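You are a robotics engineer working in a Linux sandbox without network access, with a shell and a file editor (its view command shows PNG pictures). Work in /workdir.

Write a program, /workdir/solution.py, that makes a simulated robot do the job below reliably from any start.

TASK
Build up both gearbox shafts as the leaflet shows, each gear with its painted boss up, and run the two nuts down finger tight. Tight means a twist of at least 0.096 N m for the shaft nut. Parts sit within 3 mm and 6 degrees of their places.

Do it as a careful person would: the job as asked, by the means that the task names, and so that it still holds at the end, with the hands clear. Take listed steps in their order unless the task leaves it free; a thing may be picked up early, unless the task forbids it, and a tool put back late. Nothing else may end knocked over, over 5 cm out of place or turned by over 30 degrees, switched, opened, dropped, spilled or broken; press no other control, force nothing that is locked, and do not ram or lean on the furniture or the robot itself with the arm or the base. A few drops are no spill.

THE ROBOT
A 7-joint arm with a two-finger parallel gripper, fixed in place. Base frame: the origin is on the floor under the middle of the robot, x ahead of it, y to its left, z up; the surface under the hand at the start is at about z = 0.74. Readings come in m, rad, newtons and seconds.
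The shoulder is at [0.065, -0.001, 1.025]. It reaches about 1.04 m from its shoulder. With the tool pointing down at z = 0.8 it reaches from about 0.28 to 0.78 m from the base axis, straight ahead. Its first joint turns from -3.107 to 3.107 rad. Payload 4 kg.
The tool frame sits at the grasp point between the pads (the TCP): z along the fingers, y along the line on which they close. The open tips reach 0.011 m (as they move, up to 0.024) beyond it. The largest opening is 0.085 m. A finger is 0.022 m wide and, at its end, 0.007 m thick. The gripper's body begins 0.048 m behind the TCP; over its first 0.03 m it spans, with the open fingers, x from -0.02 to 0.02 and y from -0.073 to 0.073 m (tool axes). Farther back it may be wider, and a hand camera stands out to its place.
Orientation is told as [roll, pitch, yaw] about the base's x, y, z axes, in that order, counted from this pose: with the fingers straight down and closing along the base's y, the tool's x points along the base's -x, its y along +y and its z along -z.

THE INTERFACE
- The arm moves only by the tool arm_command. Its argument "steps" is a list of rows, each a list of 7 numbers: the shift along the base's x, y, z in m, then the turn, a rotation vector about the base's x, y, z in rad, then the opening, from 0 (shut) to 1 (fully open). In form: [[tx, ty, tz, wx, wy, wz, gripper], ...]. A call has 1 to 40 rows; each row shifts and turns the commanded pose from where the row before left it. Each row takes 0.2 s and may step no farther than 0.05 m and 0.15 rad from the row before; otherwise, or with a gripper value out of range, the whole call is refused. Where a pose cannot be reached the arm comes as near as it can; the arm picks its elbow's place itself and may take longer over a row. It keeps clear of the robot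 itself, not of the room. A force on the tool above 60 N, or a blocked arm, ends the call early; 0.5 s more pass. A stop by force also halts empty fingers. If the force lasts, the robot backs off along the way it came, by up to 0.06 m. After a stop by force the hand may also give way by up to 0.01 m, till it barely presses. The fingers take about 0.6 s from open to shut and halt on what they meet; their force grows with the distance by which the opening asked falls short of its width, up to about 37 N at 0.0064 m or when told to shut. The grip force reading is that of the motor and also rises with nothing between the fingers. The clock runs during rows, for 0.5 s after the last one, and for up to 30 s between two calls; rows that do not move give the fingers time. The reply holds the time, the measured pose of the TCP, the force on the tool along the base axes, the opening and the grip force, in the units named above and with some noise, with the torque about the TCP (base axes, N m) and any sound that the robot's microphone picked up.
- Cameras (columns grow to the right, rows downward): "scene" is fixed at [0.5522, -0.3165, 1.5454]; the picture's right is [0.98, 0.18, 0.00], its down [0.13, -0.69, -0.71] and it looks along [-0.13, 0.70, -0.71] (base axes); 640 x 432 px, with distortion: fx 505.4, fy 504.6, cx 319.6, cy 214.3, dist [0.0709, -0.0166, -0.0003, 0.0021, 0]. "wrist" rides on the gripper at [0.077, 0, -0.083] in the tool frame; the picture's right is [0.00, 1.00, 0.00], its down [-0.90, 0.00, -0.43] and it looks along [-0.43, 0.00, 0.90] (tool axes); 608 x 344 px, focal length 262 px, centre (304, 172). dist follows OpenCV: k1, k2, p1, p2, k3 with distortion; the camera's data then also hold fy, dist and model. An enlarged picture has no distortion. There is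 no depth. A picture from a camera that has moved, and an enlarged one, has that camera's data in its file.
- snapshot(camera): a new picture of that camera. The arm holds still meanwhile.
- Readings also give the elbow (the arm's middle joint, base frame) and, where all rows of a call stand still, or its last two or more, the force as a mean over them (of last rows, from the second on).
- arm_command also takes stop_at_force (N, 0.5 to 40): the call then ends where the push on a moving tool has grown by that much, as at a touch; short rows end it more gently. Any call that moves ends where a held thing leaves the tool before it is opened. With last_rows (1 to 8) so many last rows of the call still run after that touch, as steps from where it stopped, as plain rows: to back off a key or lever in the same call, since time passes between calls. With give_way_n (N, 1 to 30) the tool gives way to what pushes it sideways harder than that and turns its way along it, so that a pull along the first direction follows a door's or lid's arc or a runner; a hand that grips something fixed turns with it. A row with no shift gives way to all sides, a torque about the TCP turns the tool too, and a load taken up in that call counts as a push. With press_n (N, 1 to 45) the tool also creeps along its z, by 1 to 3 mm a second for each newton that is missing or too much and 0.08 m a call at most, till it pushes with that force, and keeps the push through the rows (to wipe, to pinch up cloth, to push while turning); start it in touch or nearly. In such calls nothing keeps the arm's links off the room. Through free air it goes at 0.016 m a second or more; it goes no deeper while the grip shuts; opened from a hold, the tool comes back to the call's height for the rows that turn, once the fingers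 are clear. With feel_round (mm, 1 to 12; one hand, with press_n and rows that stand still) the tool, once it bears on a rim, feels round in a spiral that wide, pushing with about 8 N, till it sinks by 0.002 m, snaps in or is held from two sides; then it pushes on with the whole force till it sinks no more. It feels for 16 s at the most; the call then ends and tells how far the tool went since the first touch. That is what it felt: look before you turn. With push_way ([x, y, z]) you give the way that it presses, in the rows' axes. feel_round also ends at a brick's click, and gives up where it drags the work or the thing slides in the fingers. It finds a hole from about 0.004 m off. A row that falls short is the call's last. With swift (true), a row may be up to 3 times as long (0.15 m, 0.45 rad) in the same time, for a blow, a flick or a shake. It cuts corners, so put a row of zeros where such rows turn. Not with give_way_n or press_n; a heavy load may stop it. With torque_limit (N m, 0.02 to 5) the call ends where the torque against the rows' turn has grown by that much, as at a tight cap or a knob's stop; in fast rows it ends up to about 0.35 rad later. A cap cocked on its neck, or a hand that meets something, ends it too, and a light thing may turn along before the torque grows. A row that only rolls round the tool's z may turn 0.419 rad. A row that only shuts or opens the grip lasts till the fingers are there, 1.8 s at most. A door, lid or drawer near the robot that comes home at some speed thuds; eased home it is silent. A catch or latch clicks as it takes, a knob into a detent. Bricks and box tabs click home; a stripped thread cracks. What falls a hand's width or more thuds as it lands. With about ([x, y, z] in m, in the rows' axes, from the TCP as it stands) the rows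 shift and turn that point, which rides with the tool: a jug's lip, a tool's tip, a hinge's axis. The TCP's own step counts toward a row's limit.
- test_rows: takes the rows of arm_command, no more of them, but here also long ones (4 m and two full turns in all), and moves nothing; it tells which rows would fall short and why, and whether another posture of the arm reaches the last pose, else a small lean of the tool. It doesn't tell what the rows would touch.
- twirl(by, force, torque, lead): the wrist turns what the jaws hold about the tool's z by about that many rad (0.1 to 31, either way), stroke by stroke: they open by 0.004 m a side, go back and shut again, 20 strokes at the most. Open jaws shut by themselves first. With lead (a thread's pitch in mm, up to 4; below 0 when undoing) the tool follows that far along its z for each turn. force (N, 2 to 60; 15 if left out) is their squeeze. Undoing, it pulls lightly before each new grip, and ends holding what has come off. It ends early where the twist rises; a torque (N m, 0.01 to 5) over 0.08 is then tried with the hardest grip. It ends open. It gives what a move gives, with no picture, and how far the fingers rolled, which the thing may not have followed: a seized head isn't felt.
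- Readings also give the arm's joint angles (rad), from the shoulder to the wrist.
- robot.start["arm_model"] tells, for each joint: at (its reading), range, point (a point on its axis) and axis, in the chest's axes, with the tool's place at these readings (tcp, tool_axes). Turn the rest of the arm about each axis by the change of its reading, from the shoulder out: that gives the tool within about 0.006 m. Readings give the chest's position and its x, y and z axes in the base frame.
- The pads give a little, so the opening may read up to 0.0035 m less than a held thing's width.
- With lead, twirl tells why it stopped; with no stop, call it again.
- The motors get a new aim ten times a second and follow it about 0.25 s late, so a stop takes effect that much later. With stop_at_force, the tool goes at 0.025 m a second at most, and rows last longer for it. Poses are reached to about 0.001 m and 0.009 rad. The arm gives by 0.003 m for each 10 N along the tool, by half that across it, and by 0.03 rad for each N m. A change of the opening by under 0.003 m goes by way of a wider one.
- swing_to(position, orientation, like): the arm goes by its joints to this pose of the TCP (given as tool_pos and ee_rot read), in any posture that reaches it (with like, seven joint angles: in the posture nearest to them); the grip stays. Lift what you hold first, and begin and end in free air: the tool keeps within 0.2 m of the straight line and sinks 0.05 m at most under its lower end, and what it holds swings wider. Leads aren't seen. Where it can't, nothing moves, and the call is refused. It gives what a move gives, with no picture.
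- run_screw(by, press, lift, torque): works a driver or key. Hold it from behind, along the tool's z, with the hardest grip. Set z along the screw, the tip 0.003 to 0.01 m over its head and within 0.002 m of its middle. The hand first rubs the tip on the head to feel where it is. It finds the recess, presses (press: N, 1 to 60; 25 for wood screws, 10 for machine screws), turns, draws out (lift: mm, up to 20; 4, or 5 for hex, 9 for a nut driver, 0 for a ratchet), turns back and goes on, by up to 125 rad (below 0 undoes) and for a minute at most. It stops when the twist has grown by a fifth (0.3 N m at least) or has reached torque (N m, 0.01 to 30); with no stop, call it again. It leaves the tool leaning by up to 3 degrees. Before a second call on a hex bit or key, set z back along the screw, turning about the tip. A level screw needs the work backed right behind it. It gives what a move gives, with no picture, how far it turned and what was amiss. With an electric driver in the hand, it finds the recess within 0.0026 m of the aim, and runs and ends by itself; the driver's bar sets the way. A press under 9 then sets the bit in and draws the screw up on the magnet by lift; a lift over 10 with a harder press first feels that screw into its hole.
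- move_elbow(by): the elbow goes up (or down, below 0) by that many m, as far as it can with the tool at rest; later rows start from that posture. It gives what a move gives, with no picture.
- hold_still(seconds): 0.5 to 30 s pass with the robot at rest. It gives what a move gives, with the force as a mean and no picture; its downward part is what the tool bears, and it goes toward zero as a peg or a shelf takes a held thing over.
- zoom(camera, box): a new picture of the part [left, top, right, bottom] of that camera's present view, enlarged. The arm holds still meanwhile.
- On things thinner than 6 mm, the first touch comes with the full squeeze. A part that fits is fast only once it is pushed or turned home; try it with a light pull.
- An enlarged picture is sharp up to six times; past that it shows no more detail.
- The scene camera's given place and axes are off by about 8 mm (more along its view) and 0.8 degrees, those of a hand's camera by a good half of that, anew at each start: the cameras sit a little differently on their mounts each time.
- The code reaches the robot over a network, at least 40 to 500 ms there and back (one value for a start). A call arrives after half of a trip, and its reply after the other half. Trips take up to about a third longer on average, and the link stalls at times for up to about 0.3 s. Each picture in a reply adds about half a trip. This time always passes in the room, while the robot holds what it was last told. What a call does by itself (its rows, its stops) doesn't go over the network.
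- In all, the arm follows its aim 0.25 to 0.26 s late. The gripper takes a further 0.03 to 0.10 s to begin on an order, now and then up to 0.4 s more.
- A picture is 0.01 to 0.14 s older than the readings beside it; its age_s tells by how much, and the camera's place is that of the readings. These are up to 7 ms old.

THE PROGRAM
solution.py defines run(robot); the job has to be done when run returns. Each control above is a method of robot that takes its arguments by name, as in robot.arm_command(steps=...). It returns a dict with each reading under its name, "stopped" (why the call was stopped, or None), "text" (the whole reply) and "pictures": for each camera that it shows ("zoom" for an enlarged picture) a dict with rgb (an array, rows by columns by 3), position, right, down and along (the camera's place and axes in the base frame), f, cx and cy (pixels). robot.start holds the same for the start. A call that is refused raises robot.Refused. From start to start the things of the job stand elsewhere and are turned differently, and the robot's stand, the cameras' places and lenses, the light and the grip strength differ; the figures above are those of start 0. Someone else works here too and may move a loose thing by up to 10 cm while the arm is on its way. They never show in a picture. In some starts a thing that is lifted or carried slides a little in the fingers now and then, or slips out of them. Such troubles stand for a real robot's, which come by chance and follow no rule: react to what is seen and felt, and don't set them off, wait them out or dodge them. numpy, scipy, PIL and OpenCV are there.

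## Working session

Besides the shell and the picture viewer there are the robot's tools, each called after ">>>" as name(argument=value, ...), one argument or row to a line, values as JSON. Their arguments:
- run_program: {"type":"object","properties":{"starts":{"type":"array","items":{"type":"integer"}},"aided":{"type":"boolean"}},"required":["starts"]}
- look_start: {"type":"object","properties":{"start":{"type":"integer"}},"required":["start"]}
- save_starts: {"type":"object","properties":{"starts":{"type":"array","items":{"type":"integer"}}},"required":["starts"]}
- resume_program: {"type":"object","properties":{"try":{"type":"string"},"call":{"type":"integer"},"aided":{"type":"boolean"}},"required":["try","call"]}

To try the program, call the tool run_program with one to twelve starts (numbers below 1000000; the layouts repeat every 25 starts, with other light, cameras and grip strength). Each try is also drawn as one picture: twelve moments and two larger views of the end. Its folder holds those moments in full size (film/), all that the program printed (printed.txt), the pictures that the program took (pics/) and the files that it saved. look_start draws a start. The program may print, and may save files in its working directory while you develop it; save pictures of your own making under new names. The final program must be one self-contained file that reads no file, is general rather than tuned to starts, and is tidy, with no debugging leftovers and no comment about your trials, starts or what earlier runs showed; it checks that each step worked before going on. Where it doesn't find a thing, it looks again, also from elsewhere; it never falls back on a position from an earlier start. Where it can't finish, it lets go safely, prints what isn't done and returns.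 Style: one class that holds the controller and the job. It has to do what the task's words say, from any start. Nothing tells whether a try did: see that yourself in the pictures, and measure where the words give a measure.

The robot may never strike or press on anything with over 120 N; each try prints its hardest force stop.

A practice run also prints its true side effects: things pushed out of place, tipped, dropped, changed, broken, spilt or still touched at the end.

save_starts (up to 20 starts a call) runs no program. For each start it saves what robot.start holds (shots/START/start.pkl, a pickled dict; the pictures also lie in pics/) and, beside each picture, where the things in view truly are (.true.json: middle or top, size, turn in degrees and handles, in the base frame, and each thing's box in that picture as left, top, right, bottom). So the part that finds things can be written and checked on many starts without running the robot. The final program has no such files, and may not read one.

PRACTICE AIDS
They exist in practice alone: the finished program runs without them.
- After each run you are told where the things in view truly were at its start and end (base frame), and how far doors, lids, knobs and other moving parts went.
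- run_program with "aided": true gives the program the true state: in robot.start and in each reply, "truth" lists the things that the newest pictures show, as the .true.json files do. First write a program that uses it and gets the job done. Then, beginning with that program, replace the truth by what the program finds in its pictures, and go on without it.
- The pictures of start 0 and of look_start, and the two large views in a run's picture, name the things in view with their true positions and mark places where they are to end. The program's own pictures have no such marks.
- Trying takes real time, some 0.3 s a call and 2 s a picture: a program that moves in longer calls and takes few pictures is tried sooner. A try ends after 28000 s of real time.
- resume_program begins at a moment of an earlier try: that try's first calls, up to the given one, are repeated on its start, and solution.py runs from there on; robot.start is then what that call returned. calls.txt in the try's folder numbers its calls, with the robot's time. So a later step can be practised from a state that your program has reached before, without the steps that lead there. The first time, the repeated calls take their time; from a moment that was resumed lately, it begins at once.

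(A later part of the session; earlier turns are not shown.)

>>> run_program(
  starts=[52],
  aided=true,
)

```text
start 52: the program ran to its end; ended at 641 s after 259 calls; force stops 0; side effects: none; picture: runs/017_start52/film.png
truly, at the start (base frame, m): red marked gear middle [0.387, 0.241, 0.752], turned 132.0 degrees; black spacer sleeve middle [0.406, 0.413, 0.748], turned 169.0 degrees; yellow marked gear middle [0.568, 0.658, 0.751], turned -82.0 degrees; blue marked gear middle [0.445, 0.557, 0.751], turned 58.0 degrees; sealed bearing middle [0.652, 0.416, 0.746], turned -105.0 degrees; orange marked gear middle [0.607, -0.026, 0.752], turned -67.0 degrees; black spacer sleeve middle [0.748, -0.013, 0.748], turned 151.0 degrees; green marked gear middle [0.396, -0.101, 0.752], turned 58.0 degrees; bronze thrust ring middle [0.468, 0.239, 0.745], turned 30.0 degrees; purple marked gear middle [0.685, 0.277, 0.751], turned 82.0 degrees; sealed bearing middle [0.425, -0.009, 0.746], turned -145.0 degrees; shaft nut middle [0.383, 0.099, 0.747], turned 142.0 degrees; shaft nut middle [0.523, 0.49, 0.747], turned -72.0 degrees
truly, at the end (base frame, m): red marked gear middle [0.432, 0.3, 0.752], turned -14.0 degrees; black spacer sleeve middle [0.424, 0.435, 0.754], turned 1.0 degrees; yellow marked gear middle [0.462, 0.374, 0.765], turned 0.0 degrees; blue marked gear middle [0.424, 0.55, 0.751], turned 105.0 degrees; sealed bearing middle [0.663, 0.345, 0.76], turned 0.0 degrees; orange marked gear middle [0.657, 0.016, 0.752], turned 50.0 degrees; black spacer sleeve middle [0.748, -0.013, 0.748], turned 151.0 degrees; green marked gear middle [0.396, -0.101, 0.752], turned 58.0 degrees; bronze thrust ring middle [0.46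, 0.233, 0.76], turned 180.0 degrees; purple marked gear middle [0.685, 0.277, 0.751], turned 82.0 degrees; sealed bearing middle [0.425, -0.009, 0.746], turned -145.0 degrees; shaft nut middle [0.383, 0.099, 0.747], turned 142.0 degrees; shaft nut middle [0.499, 0.485, 0.752], turned 60.0 degrees; leaflet middle [0.83, 0.598, 0.873], turned -80.0 degrees
side nut ('shaft nut', [0.499, 0.485, 0.752], 60.0, 90)
side sleeve ('black spacer sleeve', [0.424, 0.435, 0.754], 1.0, 90)
side bearing ('sealed bearing', [0.663, 0.345, 0.76], 0.0, 90)
side thrust ring ('bronze thrust ring', [0.46, 0.233, 0.76], 180.0, 90)
side red gear ('red marked gear', [0.434, 0.29, 0.761], -30.0, 90)
down red gear ('red marked gear', [0.432, 0.3, 0.752], -14.0, 180)
side blue gear ('blue marked gear', [0.43, 0.55, 0.77], 60.0, 90)
down blue gear ('blue marked gear', [0.424, 0.55, 0.751], 105.0, 180)
side orange gear ('orange marked gear', [0.61, -0.029, 0.775], -61.0, 90)
orange gear SETBACK the orange gear is not in the fingers
side yellow gear ('yellow marked gear', [0.462, 0.374, 0.765], 0.0, 90)
```

```bash
cd /workdir && ls src dev && wc -l src/* && cat src/00_head.py src/10_geom.py src/20_motion.py
```

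```text
dev:
ba0.py
ba1.py
ba2.py
base.py
dbg.py
e1.py
e10.py
e11.py
e12.py
e2.py
e3.py
e4.py
e5.py
e6.py
e7.py
e8.py
e9.py
full.py
geo.py
lay.py
leaf.py
m.png
m2.png
mk.sh
mont.py
off.py
showlog.py
t1.py
t10.py
t11.py
t12.py
t2.py
t3.py
t4.py
t5.py
t6.py
t7.py
t8.py
t9.py
vis0.py

src:
00_head.py
10_geom.py
20_motion.py
30_camera.py
40_plate.py
45_leaflet.py
50_parts.py
60_room.py
70_pick.py
75_stray.py
80_fit.py
85_job.py
99_run.py
   92 src/00_head.py
   37 src/10_geom.py
  139 src/20_motion.py
   87 src/30_camera.py
  164 src/40_plate.py
   40 src/45_leaflet.py
  124 src/50_parts.py
  106 src/60_room.py
  189 src/70_pick.py
   48 src/75_stray.py
   98 src/80_fit.py
   90 src/85_job.py
    4 src/99_run.py
 1218 total
"""Builds both gearbox shafts as the leaflet shows and runs the two nuts down finger tight."""

from itertools import product
from types import SimpleNamespace as Record

import cv2
import numpy as np
from scipy.optimize import least_squares
from scipy.spatial.transform import Rotation

UP = np.array([0.0, 0.0, 1.0])
FINGERS_DOWN = np.diag([-1.0, 1.0, -1.0])
FULL_GAP = 0.085
TABLE_GUESS = 0.74

# The base plate in its own frame: x from INPUT to OUTPUT, y away from the lettering, z up from the table.
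PLATE_HALF = (0.130, 0.045)
PLATE_TOP = 0.012
COLLAR_TOP = 0.036
SHAFT_X = {"INPUT": -0.066, "OUTPUT": 0.066}
SHAFT_TOP = {"INPUT": 0.150, "OUTPUT": 0.162}
TIP_RADIUS = 0.005
THREAD_PITCH = 0.00175
FINGER_TIGHT = 0.2
SEATED = 0.004

LEAFLET_SIZE = (0.421, 0.300)
LEAFLET_LEAN = 0.523
LEAFLET_FOOT = 0.005

# The parts. grip: the radius at which the fingers hold it; shoulder: the height of a gear's teeth; rims: the
# circles that show on its top, a chamfer's depth below it; face: the band of that top whose colour tells it.
KINDS = {kind.name: kind for kind in (
    Record(name="red gear", height=0.024, radius=0.0205, grip=0.0152, shoulder=0.014, teeth=19, splined=True,
           rims=(0.01236, 0.0150), chamfer=0.0, face=(0.0130, 0.0144), hue=(-35, 12)),
    Record(name="orange gear", height=0.024, radius=0.0365, grip=0.0212, shoulder=0.012, teeth=35, splined=False,
           rims=(0.0110, 0.01455, 0.0210), chamfer=0.0, face=(0.0155, 0.0200), hue=(10, 36)),
    Record(name="yellow gear", height=0.022, radius=0.0245, grip=0.0192, shoulder=0.012, teeth=23, splined=False,
           rims=(0.0110, 0.0190), chamfer=0.0, face=(0.0135, 0.0182), hue=(36, 75)),
    Record(name="green gear", height=0.024, radius=0.0325, grip=0.0212, shoulder=0.012, teeth=31, splined=True,
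           rims=(0.01455, 0.0210), chamfer=0.0, face=(0.0155, 0.0200), hue=(100, 170)),
    Record(name="blue gear", height=0.022, radius=0.0295, grip=0.0212, shoulder=0.012, teeth=28, splined=True,
           rims=(0.01455, 0.0210), chamfer=0.0, face=(0.0155, 0.0200), hue=(200, 245)),
    Record(name="purple gear", height=0.022, radius=0.0275, grip=0.0212, shoulder=0.012, teeth=26, splined=True,
           rims=(0.01455, 0.0210), chamfer=0.0, face=(0.0155, 0.0200), hue=(245, 310)),
    Record(name="sleeve", height=0.016, radius=0.014, grip=0.014, shoulder=0.0, teeth=0, splined=False,
           rims=(0.01045, 0.0140), chamfer=0.0007, face=(0.0116, 0.0129), hue=None),
    Record(name="thrust ring", height=0.010, radius=0.020, grip=0.020, shoulder=0.0, teeth=0, splined=False,
           rims=(0.01045, 0.0200), chamfer=0.0007, face=(0.0120, 0.0188), hue=(30, 110)),
    Record(name="bearing", height=0.013, radius=0.021, grip=0.021, shoulder=0.0, teeth=0, splined=False,
           rims=(0.00785, 0.0115, 0.0175, 0.0210), chamfer=0.0006, face=(0.0130, 0.0160), hue=None),
    Record(name="nut", height=0.014, radius=0.0139, grip=0.012, shoulder=0.0, teeth=0, splined=False,
           rims=(0.0065, 0.0126), chamfer=0.0004, face=(0.0080, 0.0110), hue=(30, 110)))}
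NUT = KINDS["nut"]
# One of the six grooves of a splined bore, as the x and y of its corners.
GROOVE = ((0.0081, -0.003), (0.0102, -0.003), (0.0102, 0.003), (0.0081, 0.003))

# The leaflet's steps, in its order.
STEPS = (("red gear", "INPUT"), ("orange gear", "OUTPUT"), ("sleeve", "INPUT"), ("sleeve", "OUTPUT"),
         ("yellow gear", "INPUT"), ("green gear", "OUTPUT"), ("thrust ring", "OUTPUT"),
         ("blue gear", "INPUT"), ("purple gear", "OUTPUT"), ("bearing", "INPUT"), ("bearing", "OUTPUT"),
         ("nut", "INPUT"), ("nut", "OUTPUT"))


class Setback(Exception):
    """A step did not work out."""


class GearboxJob:
    """The controller of the arm, its vision and the assembly job."""

    def __init__(self, robot):
        self.robot = robot
        self.take(robot.start)
        self.gap = FULL_GAP
        self.table = TABLE_GUESS
        self.plate = self.leaflet = None
        self.white = np.ones(3)
        self.loose, self.held, self.shapes = [], None, {}
        self.troubled = False
        self.stacks = {shaft: [] for shaft in SHAFT_X}
        model, chest = robot.start["arm_model"], np.array(robot.start["chest position"])
        self.arm = Record(at=np.array(model["at"]), limits=np.array(model["range"]),
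                          points=np.array(model["point"]) + chest, axes=self.unit(np.array(model["axis"])),
                          tcp=np.array(model["tcp"]) + chest, rot=np.array(model["tool_axes"]).T)
        picture = robot.start["pictures"]["wrist"]
        self.frame_size = picture["rgb"].shape[1::-1]
        self.lens = (picture["f"], picture["cx"], picture["cy"])
        axes = np.column_stack([picture[key] for key in ("right", "down", "along")])
        self.mount = Record(pos=self.rot.T @ (picture["position"] - self.pos),
                            rot=Rotation.from_matrix(self.rot.T @ axes).as_matrix())

    # ------------------------------------------------------------------ geometry

    @staticmethod
    def unit(v):
        return v / np.linalg.norm(v, axis=-1, keepdims=True)

    @staticmethod
    def wrap(angle, period=2 * np.pi):
        return (angle + period / 2) % period - period / 2

    @staticmethod
    def turn(vector):
        return Rotation.from_rotvec(vector).as_matrix()

    @staticmethod
    def turn_vector(matrix):
        return Rotation.from_matrix(matrix).as_rotvec()

    @staticmethod
    def circle(radius, z, count=48, x=0.0, y=0.0):
        """An outline is an array of rows: a point and the tangent there."""
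        a = np.arange(count) * 2 * np.pi / count
        return np.column_stack([x + radius * np.cos(a), y + radius * np.sin(a), np.full(count, z),
                                -np.sin(a), np.cos(a), np.zeros(count)])

    def polygon(self, corners, spacing):
        sides = []
        for a, b in zip(corners, np.roll(corners, -1, axis=0)):
            count = max(2, round(np.linalg.norm(b - a) / spacing))
            share = (np.arange(count)[:, None] + 1) / (count + 1)
            sides.append(np.hstack([a + share * (b - a), np.tile(self.unit(b - a), (count, 1))]))
        return np.vstack(sides)

    @staticmethod
    def placed(outline, pos, rot):
        return np.hstack([outline[:, :3] @ rot.T + pos, outline[:, 3:] @ rot.T])

    # ------------------------------------------------------------------ the arm

    @property
    def pos(self):
        return np.array(self.reading["tool_pos"])

    @property
    def rot(self):
        return Rotation.from_euler("xyz", self.reading["ee_rot"]).as_matrix() @ FINGERS_DOWN

    def bearing_of(self, point):
        return np.arctan2(*(np.asarray(point)[:2] - self.arm.points[0, :2])[::-1])

    def hand(self, point, spin, lean=0.0):
        """Tool axes at a point: leaning away from the robot; at spin 0 the camera is on the far side."""
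        return self.turn(UP * self.bearing_of(point)) @ self.turn([0, -lean, 0]) \
            @ self.turn(UP * (spin + np.pi)) @ FINGERS_DOWN

    def forward(self, joints):
        rot, shift, points, axes = np.eye(3), np.zeros(3), [], []
        for point, axis, step in zip(self.arm.points, self.arm.axes,
                                     self.turn(self.arm.axes * (joints - self.arm.at)[:, None])):
            points.append(rot @ point + shift)
            axes.append(rot @ axis)
            shift, rot = shift + rot @ (point - step @ point), rot @ step
        return rot @ self.arm.tcp + shift, rot @ self.arm.rot, np.array(points), np.array(axes)

    def wrist_of(self, pos, rot):
        return pos - rot[:, 2] * np.linalg.norm(self.arm.tcp - self.arm.points[5])

    def spin_of(self, pos, rot):
        """About the angle of the last joint in the elbow-up posture."""
        bearing = self.bearing_of(self.wrist_of(pos, rot))
        side = np.array([-np.sin(bearing), np.cos(bearing), 0.0])
        return np.arctan2(rot[:, 0] @ side, -rot[:, 1] @ side)

    def posture(self, pos, rot):
        """Elbow-up joint angles for a pose of the tool."""
        joints = np.array([self.bearing_of(self.wrist_of(pos, rot)), 0.7, 0, 1.2, 0, 1.2, self.spin_of(pos, rot)])
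        for _ in range(40):
            at, axes_at, points, axes = self.forward(joints)
            miss = np.r_[pos - at, 0.3 * self.turn_vector(rot @ axes_at.T)]
            if np.linalg.norm(miss) < 2e-4:
                break
            jacobian = np.vstack([np.cross(axes, at - points).T, 0.3 * axes.T]) * [1, 1, 0, 1, 1, 1, 1]
            step = jacobian.T @ np.linalg.solve(jacobian @ jacobian.T + 1e-4 * np.eye(6), miss)
            joints += step * min(1.0, 0.4 / np.abs(step).max())
        return joints

    def in_reach(self, pos, rot):
        stretch = np.linalg.norm(self.wrist_of(pos, rot) - self.arm.points[0] - [0, 0, 0.128])
        return 0.28 < stretch < 0.715 and abs(self.spin_of(pos, rot)) < 2.85

    def comfortable(self, pos, rot):
        """Whether the joints are well inside their ranges at a pose, with the wrist bent."""
        if not self.in_reach(pos, rot):
            return False
        joints = self.posture(pos, rot)
        return joints[5] > 0.2 and (np.abs(joints) < self.arm.limits[:, 1] - 0.15).all() and abs(joints[4]) < 1.5

    def take(self, reading):
        """Keeps the reply of a control that leaves the commanded pose where the tool is."""
        self.reading = reading
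        self.aim = (self.pos, self.rot)

    def command(self, rows, **options):
        """Sends rows of shift and turn with the present opening; returns why it ended early, if it did."""
        opening, stopped = float(np.clip(self.gap / FULL_GAP, 0, 1)), None
        yielding = "give_way_n" in options or "press_n" in options
        for first in range(0, len(rows), 40):
            steps = [[*map(float, row), opening] for row in rows[first:first + 40]]
            self.reading = self.robot.arm_command(steps=steps, **options)
            for step in steps:
                self.aim = (self.aim[0] + step[:3], self.turn(step[3:6]) @ self.aim[1])
            short = np.linalg.norm(self.aim[0] - self.pos) > 0.008 \
                or np.linalg.norm(self.turn_vector(self.aim[1] @ self.rot.T)) > 0.08
            stopped = self.reading["stopped"] or ("the arm fell short" if short and not yielding else None)
            if stopped or yielding:
                self.take(self.reading)
            self.check_grip()
            if stopped:
                break
        return stopped

    def check_grip(self):
        """Notices when the held part is gone; it is then looked for under the hand first."""
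        if self.held and (self.reading["finger_gap"] < self.gap + 0.004
                          or "left the tool" in (self.reading["stopped"] or "")):
            kind, self.held = self.held.kind, None
            self.loose.append(Record(kind=kind, pos=np.array([*self.pos[:2], self.table + kind.height]), rot=np.eye(3)))
            raise Setback(f"the {kind.name} is not in the fingers")

    def swing(self, pos, rot):
        self.take(self.robot.swing_to(
            position=[float(v) for v in pos], like=[float(v) for v in self.posture(pos, rot)],
            orientation=[float(v) for v in Rotation.from_matrix(rot @ FINGERS_DOWN).as_euler("xyz")]))

    def between(self, start, end, shares):
        """Poses on the way from one pose to another; the hand spins the way its last joint allows."""
        (pos0, rot0), (pos1, rot1) = start, end
        spin0, spin1 = self.spin_of(pos0, rot0), self.spin_of(pos1, rot1)
        base0, base1 = rot0 @ self.turn(UP * spin0), rot1 @ self.turn(UP * spin1)
        change = self.turn_vector(base1 @ base0.T)
        return [(pos0 + s * (pos1 - pos0),
                 self.turn(s * change) @ base0 @ self.turn(-UP * (spin0 + s * (spin1 - spin0)))) for s in shares]

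    def move(self, pos, rot=None, stride=0.035, **options):
        """A straight move that starts and ends softly."""
        start, end = self.aim, (np.asarray(pos), self.aim[1] if rot is None else rot)
        probe = self.between(start, end, (0.0, 0.01))
        angle = 100 * np.linalg.norm(self.turn_vector(probe[1][1] @ probe[0][1].T))
        count = int(np.ceil(max(np.linalg.norm(end[0] - start[0]) / stride, angle / 0.12, 1)))
        weights = np.r_[0.3, 0.7, np.ones(count - 1), 0.7, 0.3] if count > 1 else np.ones(1)
        poses = self.between(start, end, np.r_[0, np.cumsum(weights) / weights.sum()])
        rows = [np.r_[b[0] - a[0], self.turn_vector(b[1] @ a[1].T)] for a, b in zip(poses, poses[1:])]
        stopped = self.command(rows + [np.zeros(6)], **options)
        # The joints stick by a little, so one reading only partly tells where the arm is aimed.
        self.aim = self.between(self.aim, (self.pos, self.rot), (0.35,))[0]
        return stopped

    def settle(self, pos, rot):
        """A move that is repeated until the readings agree with its end."""
        for _ in range(3):
            stopped = self.move(pos, rot)
            if stopped or np.abs(pos - self.pos).max() < 0.0007:
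                return stopped

    def unwind(self):
        """Brings the last joint to the middle of its range and the elbow up."""
        angle = self.reading["joint angles"][6]
        count = int(abs(angle) / 0.4) + 1
        self.command([np.r_[0, 0, 0, self.rot[:, 2] * angle / count]] * count)
        if abs(self.reading["joint angles"][2]) > 0.45:
            self.take(self.robot.move_elbow(by=0.3))

    def set_gap(self, gap):
        self.gap = gap
        return self.command([np.zeros(6)] * 3)
```

```bash
cd /workdir && cat src/30_camera.py src/40_plate.py src/45_leaflet.py
```

```text
    # ------------------------------------------------------------------ pictures

    def camera_at(self, pos, rot, mount=None):
        mount = mount or self.mount
        return pos + rot @ mount.pos, rot @ mount.rot

    def look(self, point=None, radius=None):
        """A picture of the hand's camera, enlarged round a point if one is given."""
        tool = (self.pos, self.rot)
        eye, axes = self.camera_at(*tool)
        if point is None:
            picture = self.robot.snapshot(camera="wrist")["pictures"]["wrist"]
        else:
            (width, height), (f, cx, cy) = self.frame_size, self.lens
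            x, y, depth = axes.T @ (point - eye)
            rows = int(np.clip(2 * f * radius / depth, height / 6 + 1, height))
            columns = round(rows * width / height)
            left = int(np.clip(cx + f * x / depth - columns / 2, 0, width - columns))
            top = int(np.clip(cy + f * y / depth - rows / 2, 0, height - rows))
            box = [left, top, left + columns, top + rows]
            picture = self.robot.zoom(camera="wrist", box=box)["pictures"]["zoom"]
        return self.view_of(picture, eye, axes, tool, self.reading["finger_gap"])

    @staticmethod
    def view_of(picture, eye, axes, tool=None, gap=None):
        return Record(rgb=picture["rgb"], smooth=cv2.GaussianBlur(picture["rgb"].astype(np.float32), (0, 0), 0.8),
                      f=picture["f"], centre=np.array([picture["cx"], picture["cy"]]) - 0.5,
                      eye=eye, axes=axes, tool=tool, gap=gap)

    @staticmethod
    def project(view, points):
        local = (points - view.eye) @ view.axes
        return view.centre + view.f * local[..., :2] / np.maximum(local[..., 2:], 1e-3)

    @staticmethod
    def sample(image, pixels):
        flat = np.ascontiguousarray(pixels, np.float32).reshape(-1, pixels.shape[-2], 2)
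        values = cv2.remap(image, flat, None, cv2.INTER_LINEAR, borderMode=cv2.BORDER_REPLICATE)
        return values.reshape(pixels.shape[:-1] + image.shape[2:])

    @staticmethod
    def inside(view, pixels, border=2):
        return np.all((pixels > border) & (pixels < np.array(view.rgb.shape[1::-1]) - 1 - border), axis=-1)

    @staticmethod
    def level_grid(middle, half, cell, z):
        """Points of a level square at height z; columns run along x and rows along y."""
        steps = np.arange(-round(half / cell), round(half / cell) + 1) * cell
        x, y = np.meshgrid(middle[0] + steps, middle[1] + steps)
        return np.dstack([x, y, np.full_like(x, z)])

    def normals(self, view, outline):
        pixels = self.project(view, outline[:, :3])
        along = self.unit(self.project(view, outline[:, :3] + 1e-4 * outline[:, 3:]) - pixels)
        return pixels, along, along[:, ::-1] * [1, -1]

    def edges(self, view, outline, window):
        """The edge next to each point of an outline, within window metres: pixel, normal, found."""
        pixels, along, normal = self.normals(view, outline)
        reach = max(2.0, window * view.f / np.median((outline[:, :3] - view.eye) @ view.axes[:, 2]))
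        steps = np.arange(-reach - 1, reach + 1.01, 0.5)
        line = pixels[:, None] + steps[:, None] * normal[:, None]
        profile = sum(self.sample(view.smooth, line + side * along[:, None]) for side in (-1.5, 0, 1.5)) / 3
        slope, steps = np.linalg.norm(profile[:, 2:] - profile[:, :-2], axis=2), steps[2:-2]
        before, here, after = slope[:, :-2], slope[:, 1:-1], slope[:, 2:]
        merit = np.sqrt(here) * (here >= after) * (here > before) * np.exp(-(steps / reach) ** 2)
        best = (np.arange(len(outline)), merit.argmax(axis=1))
        curve = np.minimum(before[best] - 2 * here[best] + after[best], -1e-6)
        offset = steps[best[1]] + 0.25 * (before[best] - after[best]) / curve
        found = (merit[best] > 0) & (here[best] > 2.5) & self.inside(view, pixels, reach + 2)
        return pixels + offset[:, None] * normal, normal, found

    @staticmethod
    def edge_field(image, blur, floor=3.0):
        """Direction of the edges at twice their angle, of length near one wherever an edge is clear."""
        image = cv2.GaussianBlur(image, (0, 0), 0.7)
        dx, dy = cv2.Sobel(image, cv2.CV_32F, 1, 0) / 8, cv2.Sobel(image, cv2.CV_32F, 0, 1) / 8
        parts = np.dstack([(dx * dx - dy * dy).sum(2), (2 * dx * dy).sum(2), (dx * dx + dy * dy).sum(2)])
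        return cv2.GaussianBlur(parts[..., :2] / (parts[..., 2:] + floor ** 2), (0, 0), blur)

    def agreement(self, view, field, outline, shifts):
        """How well an outline lies along the picture's edges, for each shift of it in space."""
        normal = self.normals(view, outline)[2]
        doubled = np.column_stack([normal[:, 0] ** 2 - normal[:, 1] ** 2, 2 * normal[:, 0] * normal[:, 1]])
        pixels = self.project(view, outline[None, :, :3] + shifts[:, None])
        return ((self.sample(field, pixels) * doubled).sum(2) * self.inside(view, pixels)).mean(1)

    # ------------------------------------------------------------------ the plate and the camera's mount

    def on_plate(self, x, y, z):
        return self.plate.pos + self.plate.rot @ [x, y, z]

    def on_shaft(self, shaft, z):
        return self.on_plate(SHAFT_X[shaft], 0, z)

    @staticmethod
    def profile(shaft):
        """The radius and the top of a shaft's boss, splines, journal and thread."""
        top = SHAFT_TOP[shaft]
        return (0.022, COLLAR_TOP - 0.005), (0.010, top - 0.030), (0.0075, top - 0.017), (0.006, top)

    def spot_plate(self, view, middle, half, cell):
        """The blue rectangle of the plate's size in a picture: its score, middle and direction."""
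        grid = self.level_grid(middle, half, cell, self.table + PLATE_TOP)
        pixels = self.project(view, grid)
        red, green, blue = np.moveaxis(self.sample(view.smooth, pixels), 2, 0) + 5
        seen = self.inside(view, pixels)
        blueness = ((blue > 1.35 * red) & (green > 1.1 * red) & seen).astype(np.float32)
        bare = ((red > 1.12 * blue) & seen).astype(np.float32)
        kernel = self.level_grid((0, 0), 0.16, cell, 0)
        best = (0.0, None, None)
        for angles in (np.arange(0, 180, 4.0), np.arange(-3, 3.1, 0.5)):
            for yaw in np.radians(angles) + (best[2] or 0.0):
                out = (np.abs(kernel @ self.turn(UP * yaw))[..., :2] - PLATE_HALF).max(2)
                body, rim = (out < 0).astype(np.float32), ((out > 0) & (out < 0.02)).astype(np.float32)
                score = (cv2.filter2D(blueness, -1, body / body.sum() - rim / rim.sum())
                         + cv2.filter2D(bare, -1, rim / rim.sum() - body / body.sum())) / 2
                peak = np.unravel_index(score.argmax(), score.shape)
                if score[peak] > best[0]:
                    best = (score[peak], grid[peak] - UP * PLATE_TOP, yaw)
        return best

    def find_plate(self):
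        """Looks down on the table in one direction after another until the plate shows."""
        self.move(self.pos + UP * max(0.0, self.table + 0.41 - self.pos[2]))
        for bearing in (0.5, 0.0, 1.0, -0.5, 1.5, -1.0, -1.5):
            direction = np.array([np.cos(bearing), np.sin(bearing), 0])
            pos = self.arm.points[0] * [1, 1, 0] + 0.5 * direction + UP * (self.table + 0.41)
            self.swing(pos, self.hand(pos, 0.0, 0.3))
            view = self.look()
            score, middle, yaw = self.spot_plate(view, pos, 0.45, 0.004)
            if score > 0.5:
                if np.cross(middle - self.arm.points[0], [np.cos(yaw), np.sin(yaw), 0])[2] > 0:
                    yaw += np.pi
                self.plate = Record(pos=middle, rot=self.turn(UP * yaw))
                return
        raise Setback("the plate with the shafts was not found")

    def plate_outline(self):
        corners = np.array([[x * PLATE_HALF[0], y * PLATE_HALF[1], PLATE_TOP]
                            for x, y in ((-1, -1), (1, -1), (1, 1), (-1, 1))])
        collars = [self.circle(0.0154, COLLAR_TOP, 32, x) for x in SHAFT_X.values()]
        washers = [self.circle(0.0088, PLATE_TOP + 0.002, 16, x, y) for x in (-0.115, 0.115) for y in (-0.028, 0.028)]
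        return corners, np.vstack([self.polygon(corners, 0.006), *collars, *washers])

    def past_shafts(self, view, points, margin=0.0):
        """Which points the camera sees without a shaft or its boss in the way."""
        clear = np.ones(points.shape[:-1], bool)
        sight = view.eye - points
        for shaft in SHAFT_X:
            offset = (self.on_shaft(shaft, 0) - points)[..., :2]
            nearest = (offset * sight[..., :2]).sum(-1) / np.maximum((sight[..., :2] ** 2).sum(-1), 1e-9)
            for radius, top in self.profile(shaft):
                last = (self.table + top - points[..., 2]) / sight[..., 2]
                share = np.clip(nearest, 0, np.maximum(last, 0))[..., None]
                clear &= (last < 0.01) | (np.linalg.norm(offset - share * sight[..., :2], axis=-1) > radius + margin)
        return clear

    def adjust(self, sightings):
        """Fits the camera's mount and the plate's pose to (view, plate points, pixels, normals, sigma)."""
        start_mount, start_plate = self.mount, self.plate

        def unpack(x):
            return (Record(pos=start_mount.pos + x[:3], rot=self.turn(x[3:6]) @ start_mount.rot),
                    Record(pos=start_plate.pos + x[6:9], rot=self.turn(UP * x[9]) @ start_plate.rot))

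        def misses(x):
            mount, plate = unpack(x)
            rows = [x[:3] / 0.005, x[3:6] / 0.01, np.full(100, (plate.pos[2] - TABLE_GUESS) / 0.0005)]
            for view, points, pixels, normal, sigma in sightings:
                view.eye, view.axes = self.camera_at(*view.tool, mount)
                rows.append(((self.project(view, points @ plate.rot.T + plate.pos) - pixels) * normal).sum(1) / sigma)
            return np.concatenate(rows)

        fit = least_squares(misses, np.zeros(10), loss="soft_l1", x_scale=1e-3)
        miss = np.median(np.abs(misses(fit.x)[106:]))
        self.mount, self.plate = unpack(fit.x)
        self.table = self.plate.pos[2]
        return miss

    def aim_camera(self, point, rot, distance, off_axis=0.42):
        """The tool's place from which the camera sees a point that far off, above the fingertips."""
        return point - rot @ (self.mount.pos + distance * np.array([-np.sin(off_axis), 0, np.cos(off_axis)]))

    def spot_tip(self, view, shaft):
        """Where the flat end of a shaft shows in a picture, at its known height; None if it does not."""
        tip = self.on_shaft(shaft, SHAFT_TOP[shaft])
        rim = self.circle(TIP_RADIUS, 0, 40)
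        shifts = self.level_grid((0, 0), 0.0024, 0.00012, 0).reshape(-1, 3)
        scale = view.f / np.linalg.norm(tip - view.eye)
        score = self.agreement(view, self.edge_field(view.smooth, 0.00008 * scale, 1.5),
                               self.placed(rim, tip, np.eye(3)), shifts)
        if score.max() < 0.3:
            return None
        tip = tip + shifts[score.argmax()]
        for window in (0.0004, 0.0002):
            outline = self.placed(rim, tip, np.eye(3))
            pixels, normal, found = self.edges(view, outline, window)
            fit = least_squares(lambda x: ((self.project(view, outline[:, :3] + [*x, 0]) - pixels) * normal).sum(1)
                                * found, np.zeros(2), loss="cauchy", x_scale=1e-4)
            tip = tip + [*fit.x, 0]
        return tip

    def calibrate(self):
        """Looks at the plate from all round, and so learns where it is and how the camera sits."""
        corners, outline = self.plate_outline()
        wide, rough, tips = [], [], []
        for x, spin, lean in ((0.05, 0.0, 0.45), (0, 1.3, 0.1), (-0.06, 2.6, 0.0),
                              (0.06, -2.6, 0.4), (0, -1.3, 0.1), (-0.05, 0.0, 0.0)):
            middle = self.on_plate(0, 0, 0.02)
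            rot = self.hand(middle, spin, lean)
            self.move(self.aim_camera(self.on_plate(x, 0, 0.02), rot, 0.36, 0.3), rot)
            view = self.look(middle, 0.14)
            score, at, yaw = self.spot_plate(view, middle, 0.2, 0.0025)
            if score > 0.4:
                yaw = self.wrap(yaw - self.turn_vector(self.plate.rot)[2], np.pi)
                pixels = self.project(view, corners @ (self.turn(UP * yaw) @ self.plate.rot).T + at)
                rough += [(view, corners, pixels, np.array(normal), 0.5) for normal in ((1, 0), (0, 1))]
                wide.append(view)
        if len(wide) < 4:
            raise Setback("the plate could not be seen from enough sides")

        def refine(window):
            sightings = list(tips)
            for view in wide:
                world = self.placed(outline, self.plate.pos, self.plate.rot)
                pixels, normal, found = self.edges(view, world, window)
                found &= self.past_shafts(view, world[:, :3], 0.002)
                sightings.append((view, outline[found, :3], pixels[found], normal[found], 0.8))
            return self.adjust(sightings)

        self.adjust(rough)
        for window in (0.004, 0.0025, 0.0015):
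            refine(window)
        for spin in (0.0, 2.1, -2.1):
            for shaft in SHAFT_X:
                tip = self.on_shaft(shaft, SHAFT_TOP[shaft])
                rot = self.hand(tip, spin)
                self.move(self.aim_camera(tip, rot, 0.14, 0.25), rot)
                view = self.look(tip, 0.015)
                seen = self.spot_tip(view, shaft)
                if seen is not None:
                    point = np.tile([SHAFT_X[shaft], 0, SHAFT_TOP[shaft]], (30, 1))
                    tips.append((view, point, self.project(view, seen), np.tile(np.eye(2), (15, 1)), 2.5))
        if len(tips) < 4:
            raise Setback("the shafts' ends are not where the plate has them")
        for window in (0.0015, 0.001):
            miss = refine(window)
        if miss > 1.5:
            raise Setback("the pictures of the plate do not agree")

    # ------------------------------------------------------------------ the leaflet

    def leaflet_points(self, shares):
        """Points of the card in its own frame, from shares of its width and height."""
        slope = np.array([0, np.sin(LEAFLET_LEAN), np.cos(LEAFLET_LEAN)])
        return np.array([[(x - 0.5) * LEAFLET_SIZE[0], 0, LEAFLET_FOOT] + y * LEAFLET_SIZE[1] * slope
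                         for x, y in shares])

    def spot_leaflet(self, view, middle):
        """The pose of the card's lower edge that best explains a picture, and how well it does."""
        outline = self.polygon(self.leaflet_points(((0, 0), (1, 0), (1, 1), (0, 1))), 0.03)
        best = (0.0, np.array([*middle[:2], self.table]), self.turn_vector(self.plate.rot)[2])
        for half, cell, span, step, blur in ((0.35, 0.007, 0.6, 0.05, 1.7), (0.03, 0.0015, 0.1, 0.008, 0.5)):
            field, shifts = self.edge_field(view.smooth, blur), self.level_grid((0, 0), half, cell, 0).reshape(-1, 3)
            (_, pos, start), best = best, (0.0, *best[1:])
            for yaw in start + np.arange(-span, span, step):
                score = self.agreement(view, field, self.placed(outline, pos, self.turn(UP * yaw)), shifts)
                if score.max() > best[0]:
                    best = (score.max(), pos + shifts[score.argmax()], yaw)
        return best

    def find_leaflet(self):
        """The card is in the hand's way behind the plate, and its paper tells what white looks like."""
        for x in (-0.1, 0.2, -0.3):
            middle = self.on_plate(x, 0.3, 0.1)
            rot = self.hand(middle, 0.0, 1.0)
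            self.move(self.aim_camera(middle, rot, 0.6, 0.3), rot)
            if self.take_leaflet(self.look(), middle):
                return
        raise Setback("the leaflet was not found")

    def take_leaflet(self, view, middle):
        score, pos, yaw = self.spot_leaflet(view, middle)
        if score > 0.75:
            self.leaflet = Record(pos=pos, rot=self.turn(UP * yaw))
            blank = self.leaflet_points([(x, y) for x in np.linspace(0.72, 0.95, 8) for y in (0.91, 0.94)])
            paper = self.sample(view.smooth, self.project(view, blank @ self.leaflet.rot.T + pos))
            self.white = np.median(paper / paper.mean(axis=1, keepdims=True), axis=0)
        return score > 0.75
```

```bash
cd /workdir && cat src/50_parts.py src/60_room.py
```

```text
    # ------------------------------------------------------------------ seeing the parts
    # A part's pose is the middle of its top and its axes; the z axis points out of that top.

    def ring_colours(self, view, pos, rot, radii, count=180):
        """The picture's colours on circles round a part's axis: radius by angle by colour."""
        ring = self.circle(1.0, 0.0, count)[:, :3] @ rot.T
        return self.sample(view.smooth, self.project(view, pos + np.asarray(radii)[:, None, None] * ring))

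    def hue_of(self, colours):
        """Hue in degrees, saturation and brightness of the median of some colours."""
        colour = np.median(colours.reshape(-1, 3), axis=0) / self.white / 255
        hue, saturation, value = cv2.cvtColor(colour[None, None].astype(np.float32), cv2.COLOR_RGB2HSV)[0, 0]
        return self.wrap(hue - 140, 360) + 140, saturation, value

    def rim_peaks(self, view, rims, middle, half):
        """Points level with middle round which the picture has edges on the given circles."""
        cell = max(0.0005, np.linalg.norm(middle - view.eye) / view.f)
        grid = self.level_grid(middle, half, cell, middle[2])
        pixels = self.project(view, grid)
        field = self.edge_field(self.sample(view.smooth, pixels), 0.5) * self.inside(view, pixels)[..., None]
        x, y, _ = np.moveaxis(self.level_grid((0, 0), max(rims) + 0.003, cell, 0), 2, 0)
        bands = [np.exp(-((np.hypot(x, y) - rim) / max(0.0006, 0.7 * cell)) ** 2) for rim in rims]
        pattern = sum(band / band.sum() for band in bands) / len(rims) * np.exp(2j * np.arctan2(y, x))
        score = cv2.filter2D(field[..., 0], -1, pattern.real) + cv2.filter2D(field[..., 1], -1, pattern.imag)
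        width = 2 * round(0.01 / cell) + 1
        peaks = np.argwhere((score > 0.55) & (score == cv2.dilate(score, np.ones((width, width), np.uint8))))
        return [(score[row, column], grid[row, column]) for row, column in peaks]

    def outline_of(self, view, kind, pos, rot):
        """The edges of a part that the camera can see, in the part's own axes."""
        eye = rot.T @ (view.eye - pos)
        rims = [self.circle(rim, -kind.chamfer, 60) for rim in kind.rims]
        if kind is NUT:
            rims[-1] = self.polygon(self.circle(kind.radius, 0, 6)[:, :3] @ self.turn(UP * np.pi / 6), 0.001)
        if kind.splined:
            rims.insert(0, self.polygon(np.array([self.turn(UP * n * np.pi / 3) @ [x, y, 0]
                                                  for n in range(6) for x, y in GROOVE]), 0.001))
        bore, wall = (rim - np.eye(6)[2] * (kind.height - 2 * kind.chamfer) for rim in (rims[0], rims[-1]))
        mouth = bore[:, :2] + (eye[:2] - bore[:, :2]) * kind.height / (eye[2] + kind.height)
        through = np.linalg.norm(mouth, axis=1) < np.linalg.norm(bore[:, :2], axis=1).min() - 0.0005
        facing = (self.unit(wall[:, :2]) * self.unit(eye - wall[:, :3])[:, :2]).sum(1) > 0.3
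        outline = np.vstack([*rims, bore[through], wall[facing & (kind.teeth == 0)]])
        return outline[self.past_shafts(view, outline[:, :3] @ rot.T + pos)]

    def best_pose(self, view, kind, pos, rots, shifts, blur):
        """Of some turns and shifts of a part, those that put it best on the picture's edges: score, pos, rot."""
        field = self.edge_field(view.smooth, blur * view.f / np.linalg.norm(pos - view.eye))
        scores = np.array([self.agreement(view, field, self.placed(self.outline_of(view, kind, pos, rot), pos, rot),
                                          shifts) for rot in rots])
        turn, shift = np.unravel_index(scores.argmax(), scores.shape)
        return scores.max(), pos + shifts[shift], rots[turn]

    def fit_part(self, view, kind, pos, rot, windows, play):
        """Fits a part's pose to the edges near it; play is how far its height and its tilt may give."""
        keyed = kind.splined or kind is NUT
        if keyed:
            rots = rot @ self.turn(np.outer(np.radians(np.arange(-30, 30, 2)), UP))
            rot = self.best_pose(view, kind, pos, rots, np.zeros((1, 3)), 0.0002)[2]
        outline, scale = self.outline_of(view, kind, pos, rot), np.linalg.norm(pos - view.eye) / view.f
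        spread, x = np.array([0.02, 0.02, play[0], play[1], play[1], 0.5]), np.zeros(6)

        def pose(x):
            return pos + rot @ x[:3], rot @ self.turn([x[3], x[4], 0]) @ self.turn(UP * x[5] * keyed)

        def misses(x):
            return ((self.project(view, self.placed(outline, *pose(x))[:, :3]) - pixels) * normal).sum(1) * scale

        for window in windows:
            pixels, normal, found = self.edges(view, self.placed(outline, *pose(x)), window)
            sigma = max(window / 3, 0.4 * scale)
            x = least_squares(lambda x: np.r_[misses(x) * found / sigma, np.repeat(x / spread, 10)], x,
                              loss="cauchy", x_scale=spread).x
        return *pose(x), np.mean(found & (np.abs(misses(x)) < max(0.0004, scale)))

    def has_colour(self, view, kind, pos, rot):
        hue, saturation, _ = self.hue_of(self.ring_colours(view, pos, rot, np.linspace(*kind.face, 3)))
        return saturation < 0.2 if kind.hue is None else saturation > 0.1 and kind.hue[0] < hue < kind.hue[1]

    def looks_like(self, view, kind, pos, rot):
        """Whether the colour, the shade and the teeth of what lies at a pose are those of this kind of part."""
        if not self.has_colour(view, kind, pos, rot):
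            return False
        if kind.hue is None:
            face, around = (self.hue_of(self.ring_colours(view, pos, rot, radii))[2]
                            for radii in (np.linspace(*kind.face, 3), kind.radius + np.array([0.008, 0.012])))
            return face < 0.9 * around
        gear = kind if kind.teeth else KINDS["yellow gear"]
        shade = self.ring_colours(view, pos - rot[:, 2] * (gear.height - gear.shoulder), rot,
                                  (gear.radius - 0.0022,), 256)[0].mean(1)
        toothed = np.linalg.norm(np.fft.rfft(shade)[gear.teeth - 3:gear.teeth + 4]) / 256 > 0.04 * shade.mean()
        return toothed == bool(kind.teeth) or kind is NUT

    def spot_parts(self, view, middle, half, kinds=None):
        """The parts that lie the right way up on the table in a picture."""
        found = []
        for kind in kinds or KINDS.values():
            level = np.array([*middle[:2], self.table + kind.height - kind.chamfer])
            for score, pos in self.rim_peaks(view, kind.rims, level, half):
                pos = pos + UP * kind.chamfer
                rim = self.circle(max(kind.radius, 0.028), 0, 12)[:, :3] + pos
                if self.inside(view, self.project(view, rim)).all() and self.on_table(view, pos) \
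                        and self.looks_like(view, kind, pos, np.eye(3)):
                    pos, rot, fit = self.fit_part(view, kind, pos, np.eye(3), (0.001, 0.0006), (1e-5, 1e-4))
                    found.append(Record(kind=kind, pos=pos, rot=rot, score=score, fit=fit))
        parts = []
        for part in sorted(found, key=lambda part: -part.score - 20 * part.kind.radius):
            if part.score + part.fit > 1.3 \
                    and all(np.linalg.norm(part.pos - other.pos) > other.kind.radius + 0.008 for other in parts):
                parts.append(part)
        return parts

    def on_table(self, view, pos):
        """Whether the camera's line to a point passes the leaflet and ends beside the plate."""
        sight = pos + np.linspace(0, 1, 40)[:, None] * (view.eye - pos)
        beside = (np.abs((pos - self.plate.pos) @ self.plate.rot)[:2] > PLATE_HALF).any()
        return beside and self.to_leaflet(sight).min() > 0

    def to_leaflet(self, points):
        """Distances to the wedge that the card and its foot take up."""
        x, y, z = np.moveaxis((points - self.leaflet.pos) @ self.leaflet.rot, -1, 0)
        top = self.leaflet_points([(1, 1)])[0]
        front = (z - LEAFLET_FOOT) * np.sin(LEAFLET_LEAN) - y * np.cos(LEAFLET_LEAN)
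        return np.max([np.abs(x) - top[0], y - top[1] - 0.03, z - top[2], front, -y - 0.003], axis=0)

    # ------------------------------------------------------------------ keeping clear

    @staticmethod
    def fingertip(gap):
        """How far the pads reach beyond the TCP; they swing on links as they close."""
        return np.sqrt(0.0572 ** 2 - (gap / 2 - 0.0049) ** 2) - 0.0325

    def hand_shape(self, gap):
        """Points on the skin of the hand, in the tool's axes."""
        gap = round(gap, 3)
        if gap not in self.shapes:
            pad, tip, points = gap / 2, self.fingertip(gap), []
            for low, high, spacing in (((-0.011, pad, tip - 0.02), (0.011, pad + 0.0075, tip), 0.004),
                                       ((-0.014, pad, tip - 0.038), (0.014, pad + 0.018, tip - 0.018), 0.007),
                                       ((-0.02, pad + 0.002, -0.048), (0.02, pad + 0.031, tip - 0.036), 0.008),
                                       ((-0.02, 0, -0.078), (0.02, 0.073, -0.048), 0.007),
                                       ((0.06, 0, -0.115), (0.10, 0.018, -0.07), 0.01),
                                       ((-0.065, 0, -0.125), (-0.035, 0.018, -0.08), 0.01),
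                                       ((0.03, 0, -0.165), (0.078, 0.048, -0.13), 0.016)):
                box = np.stack(np.meshgrid(*[np.linspace(a, b, round((b - a) / spacing) + 1)
                                             for a, b in zip(low, high)]), axis=-1).reshape(-1, 3)
                box = box[(np.isclose(box, low) | np.isclose(box, high)).any(1)]
                points += [box, box * [1, -1, 1]]
            points += [self.circle(0.04 if z > -0.11 else 0.048, z, 24)[:, :3] for z in np.arange(-0.078, -0.33, -0.015)]
            points += [self.circle(0.03, -0.078, 24)[:, :3]]
            self.shapes[gap] = np.vstack(points)
        return self.shapes[gap]

    def posts(self, without=None):
        """What stands on the table, as upright cylinders: x, y, radius, top."""
        rows = [(*self.on_plate(x, y, 0)[:2], 0.009, self.table + 0.022)
                for x in (-0.115, 0.115) for y in (-0.028, 0.028)]
        for shaft, top in SHAFT_TOP.items():
            rows += [(*self.on_shaft(shaft, 0)[:2], radius, self.table + height)
                     for radius, height in ((0.023, COLLAR_TOP), (0.010, top - 0.030), (0.0075, top))]
        for part in self.loose + sum(self.stacks.values(), []):
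            kind = part.kind
            if part is not without:
                rows.append((*part.pos[:2], kind.grip if kind.teeth else kind.radius, part.pos[2]))
                rows.append((*part.pos[:2], kind.radius, part.pos[2] - kind.height + kind.shoulder))
        return np.array(rows)

    def lowest(self, rot, gap, front=1.0):
        """The height over the TCP of the hand's lowest point, leaving out what lies beyond front."""
        points = self.hand_shape(gap)
        return (points[points[:, 2] < front] @ rot[2]).min()

    def clearance(self, pos, rot, gap, posts, load=None):
        """The least distance of the hand, and of points that it carries, to what stands on the table."""
        points = self.hand_shape(gap) if load is None else np.vstack([self.hand_shape(gap), load])
        points = points @ rot.T + pos
        least = min(self.to_leaflet(points).min() - 0.012, pos[2] + self.lowest(rot, gap, -0.03) - self.table, 0.05)
        points = points[points[:, 2] < posts[:, 3].max() + 0.05]
        if len(points):
            posts = posts[np.linalg.norm(posts[:, :2] - pos[:2], axis=1) < 0.3]
            beside = np.linalg.norm(points[:, None, :2] - posts[:, :2], axis=2) - posts[:, 2]
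            plate = np.abs((points - self.plate.pos) @ self.plate.rot) - [*PLATE_HALF, PLATE_TOP]
            least = min(least, np.maximum(beside, points[:, 2:] - posts[:, 3]).min(initial=1), plate.max(1).min())
        return least

    def hull_of(self, kind):
        """Points round a part, in its own axes."""
        rings = [(share * kind.radius, -kind.height) for share in (0.3, 0.65, 1)] + [(kind.grip, 0)]
        rings += [(kind.radius, kind.shoulder - kind.height)]
        return np.vstack([self.circle(radius, z, 20)[:, :3] for radius, z in rings])

    def load(self):
        return self.hull_of(self.held.kind) @ self.held.rot.T + self.held.pos if self.held else None

    def raised(self, pos, rot, level):
        """A pose lifted to a level, and drawn in or pushed out as far as the arm needs for that."""
        outward = self.turn(UP * self.bearing_of(pos))[:, 0]
        places = (pos + UP * max(0.0, level - pos[2]) + outward * shift
                  for shift in sorted(np.arange(-0.2, 0.1, 0.01), key=abs))
        return next((place for place in places if self.in_reach(place, rot)), pos), rot

    def travel(self, pos, rot):
        """Goes to a pose by the lowest way that keeps the hand and its load clear of everything."""
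        posts, load, start, end = self.posts(), self.load(), (self.pos, self.rot), (pos, rot)
        gap = self.reading["finger_gap"]
        wanted = min(0.015, *(self.clearance(*pose, gap, posts, load) - 0.001 for pose in (start, end)))
        for level in self.table + np.arange(0.0, 0.42, 0.04):
            stops = [start] + [self.raised(*pose, level) for pose in (start, end) if pose[0][2] < level - 0.005] + [end]
            way = (pose for a, b in zip(stops, stops[1:]) for pose in self.between(a, b, np.linspace(0, 1, 3 + int(
                np.linalg.norm(b[0] - a[0]) / 0.015 + abs(self.spin_of(*b) - self.spin_of(*a)) / 0.15))))
            if all(self.clearance(*pose, gap, posts, load) > wanted for pose in way):
                break
        else:
            raise Setback("there is no free way for the hand")
        for stop in stops[1:]:
            stopped = self.move(*stop)
            if stopped:
                raise Setback(f"a move ended early: {stopped}")

    def go_and_look(self, point, distance, radius, spin=0.0, off_axis=0.3):
        """Takes a picture of a point from a place that is in reach and clear, with the hand as upright as may be."""
        posts = self.posts()
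        for more in np.arange(0, 0.2, 0.03):
            for lean in np.arange(0, 1.0, 0.05):
                rot = self.hand(point, spin, lean)
                pos = self.aim_camera(point, rot, distance + more, off_axis)
                if self.in_reach(pos, rot) and self.clearance(pos, rot, self.gap, posts, self.load()) > 0.015:
                    self.travel(pos, rot)
                    return self.look(point, radius)
        raise Setback("there is no place to look from")
```

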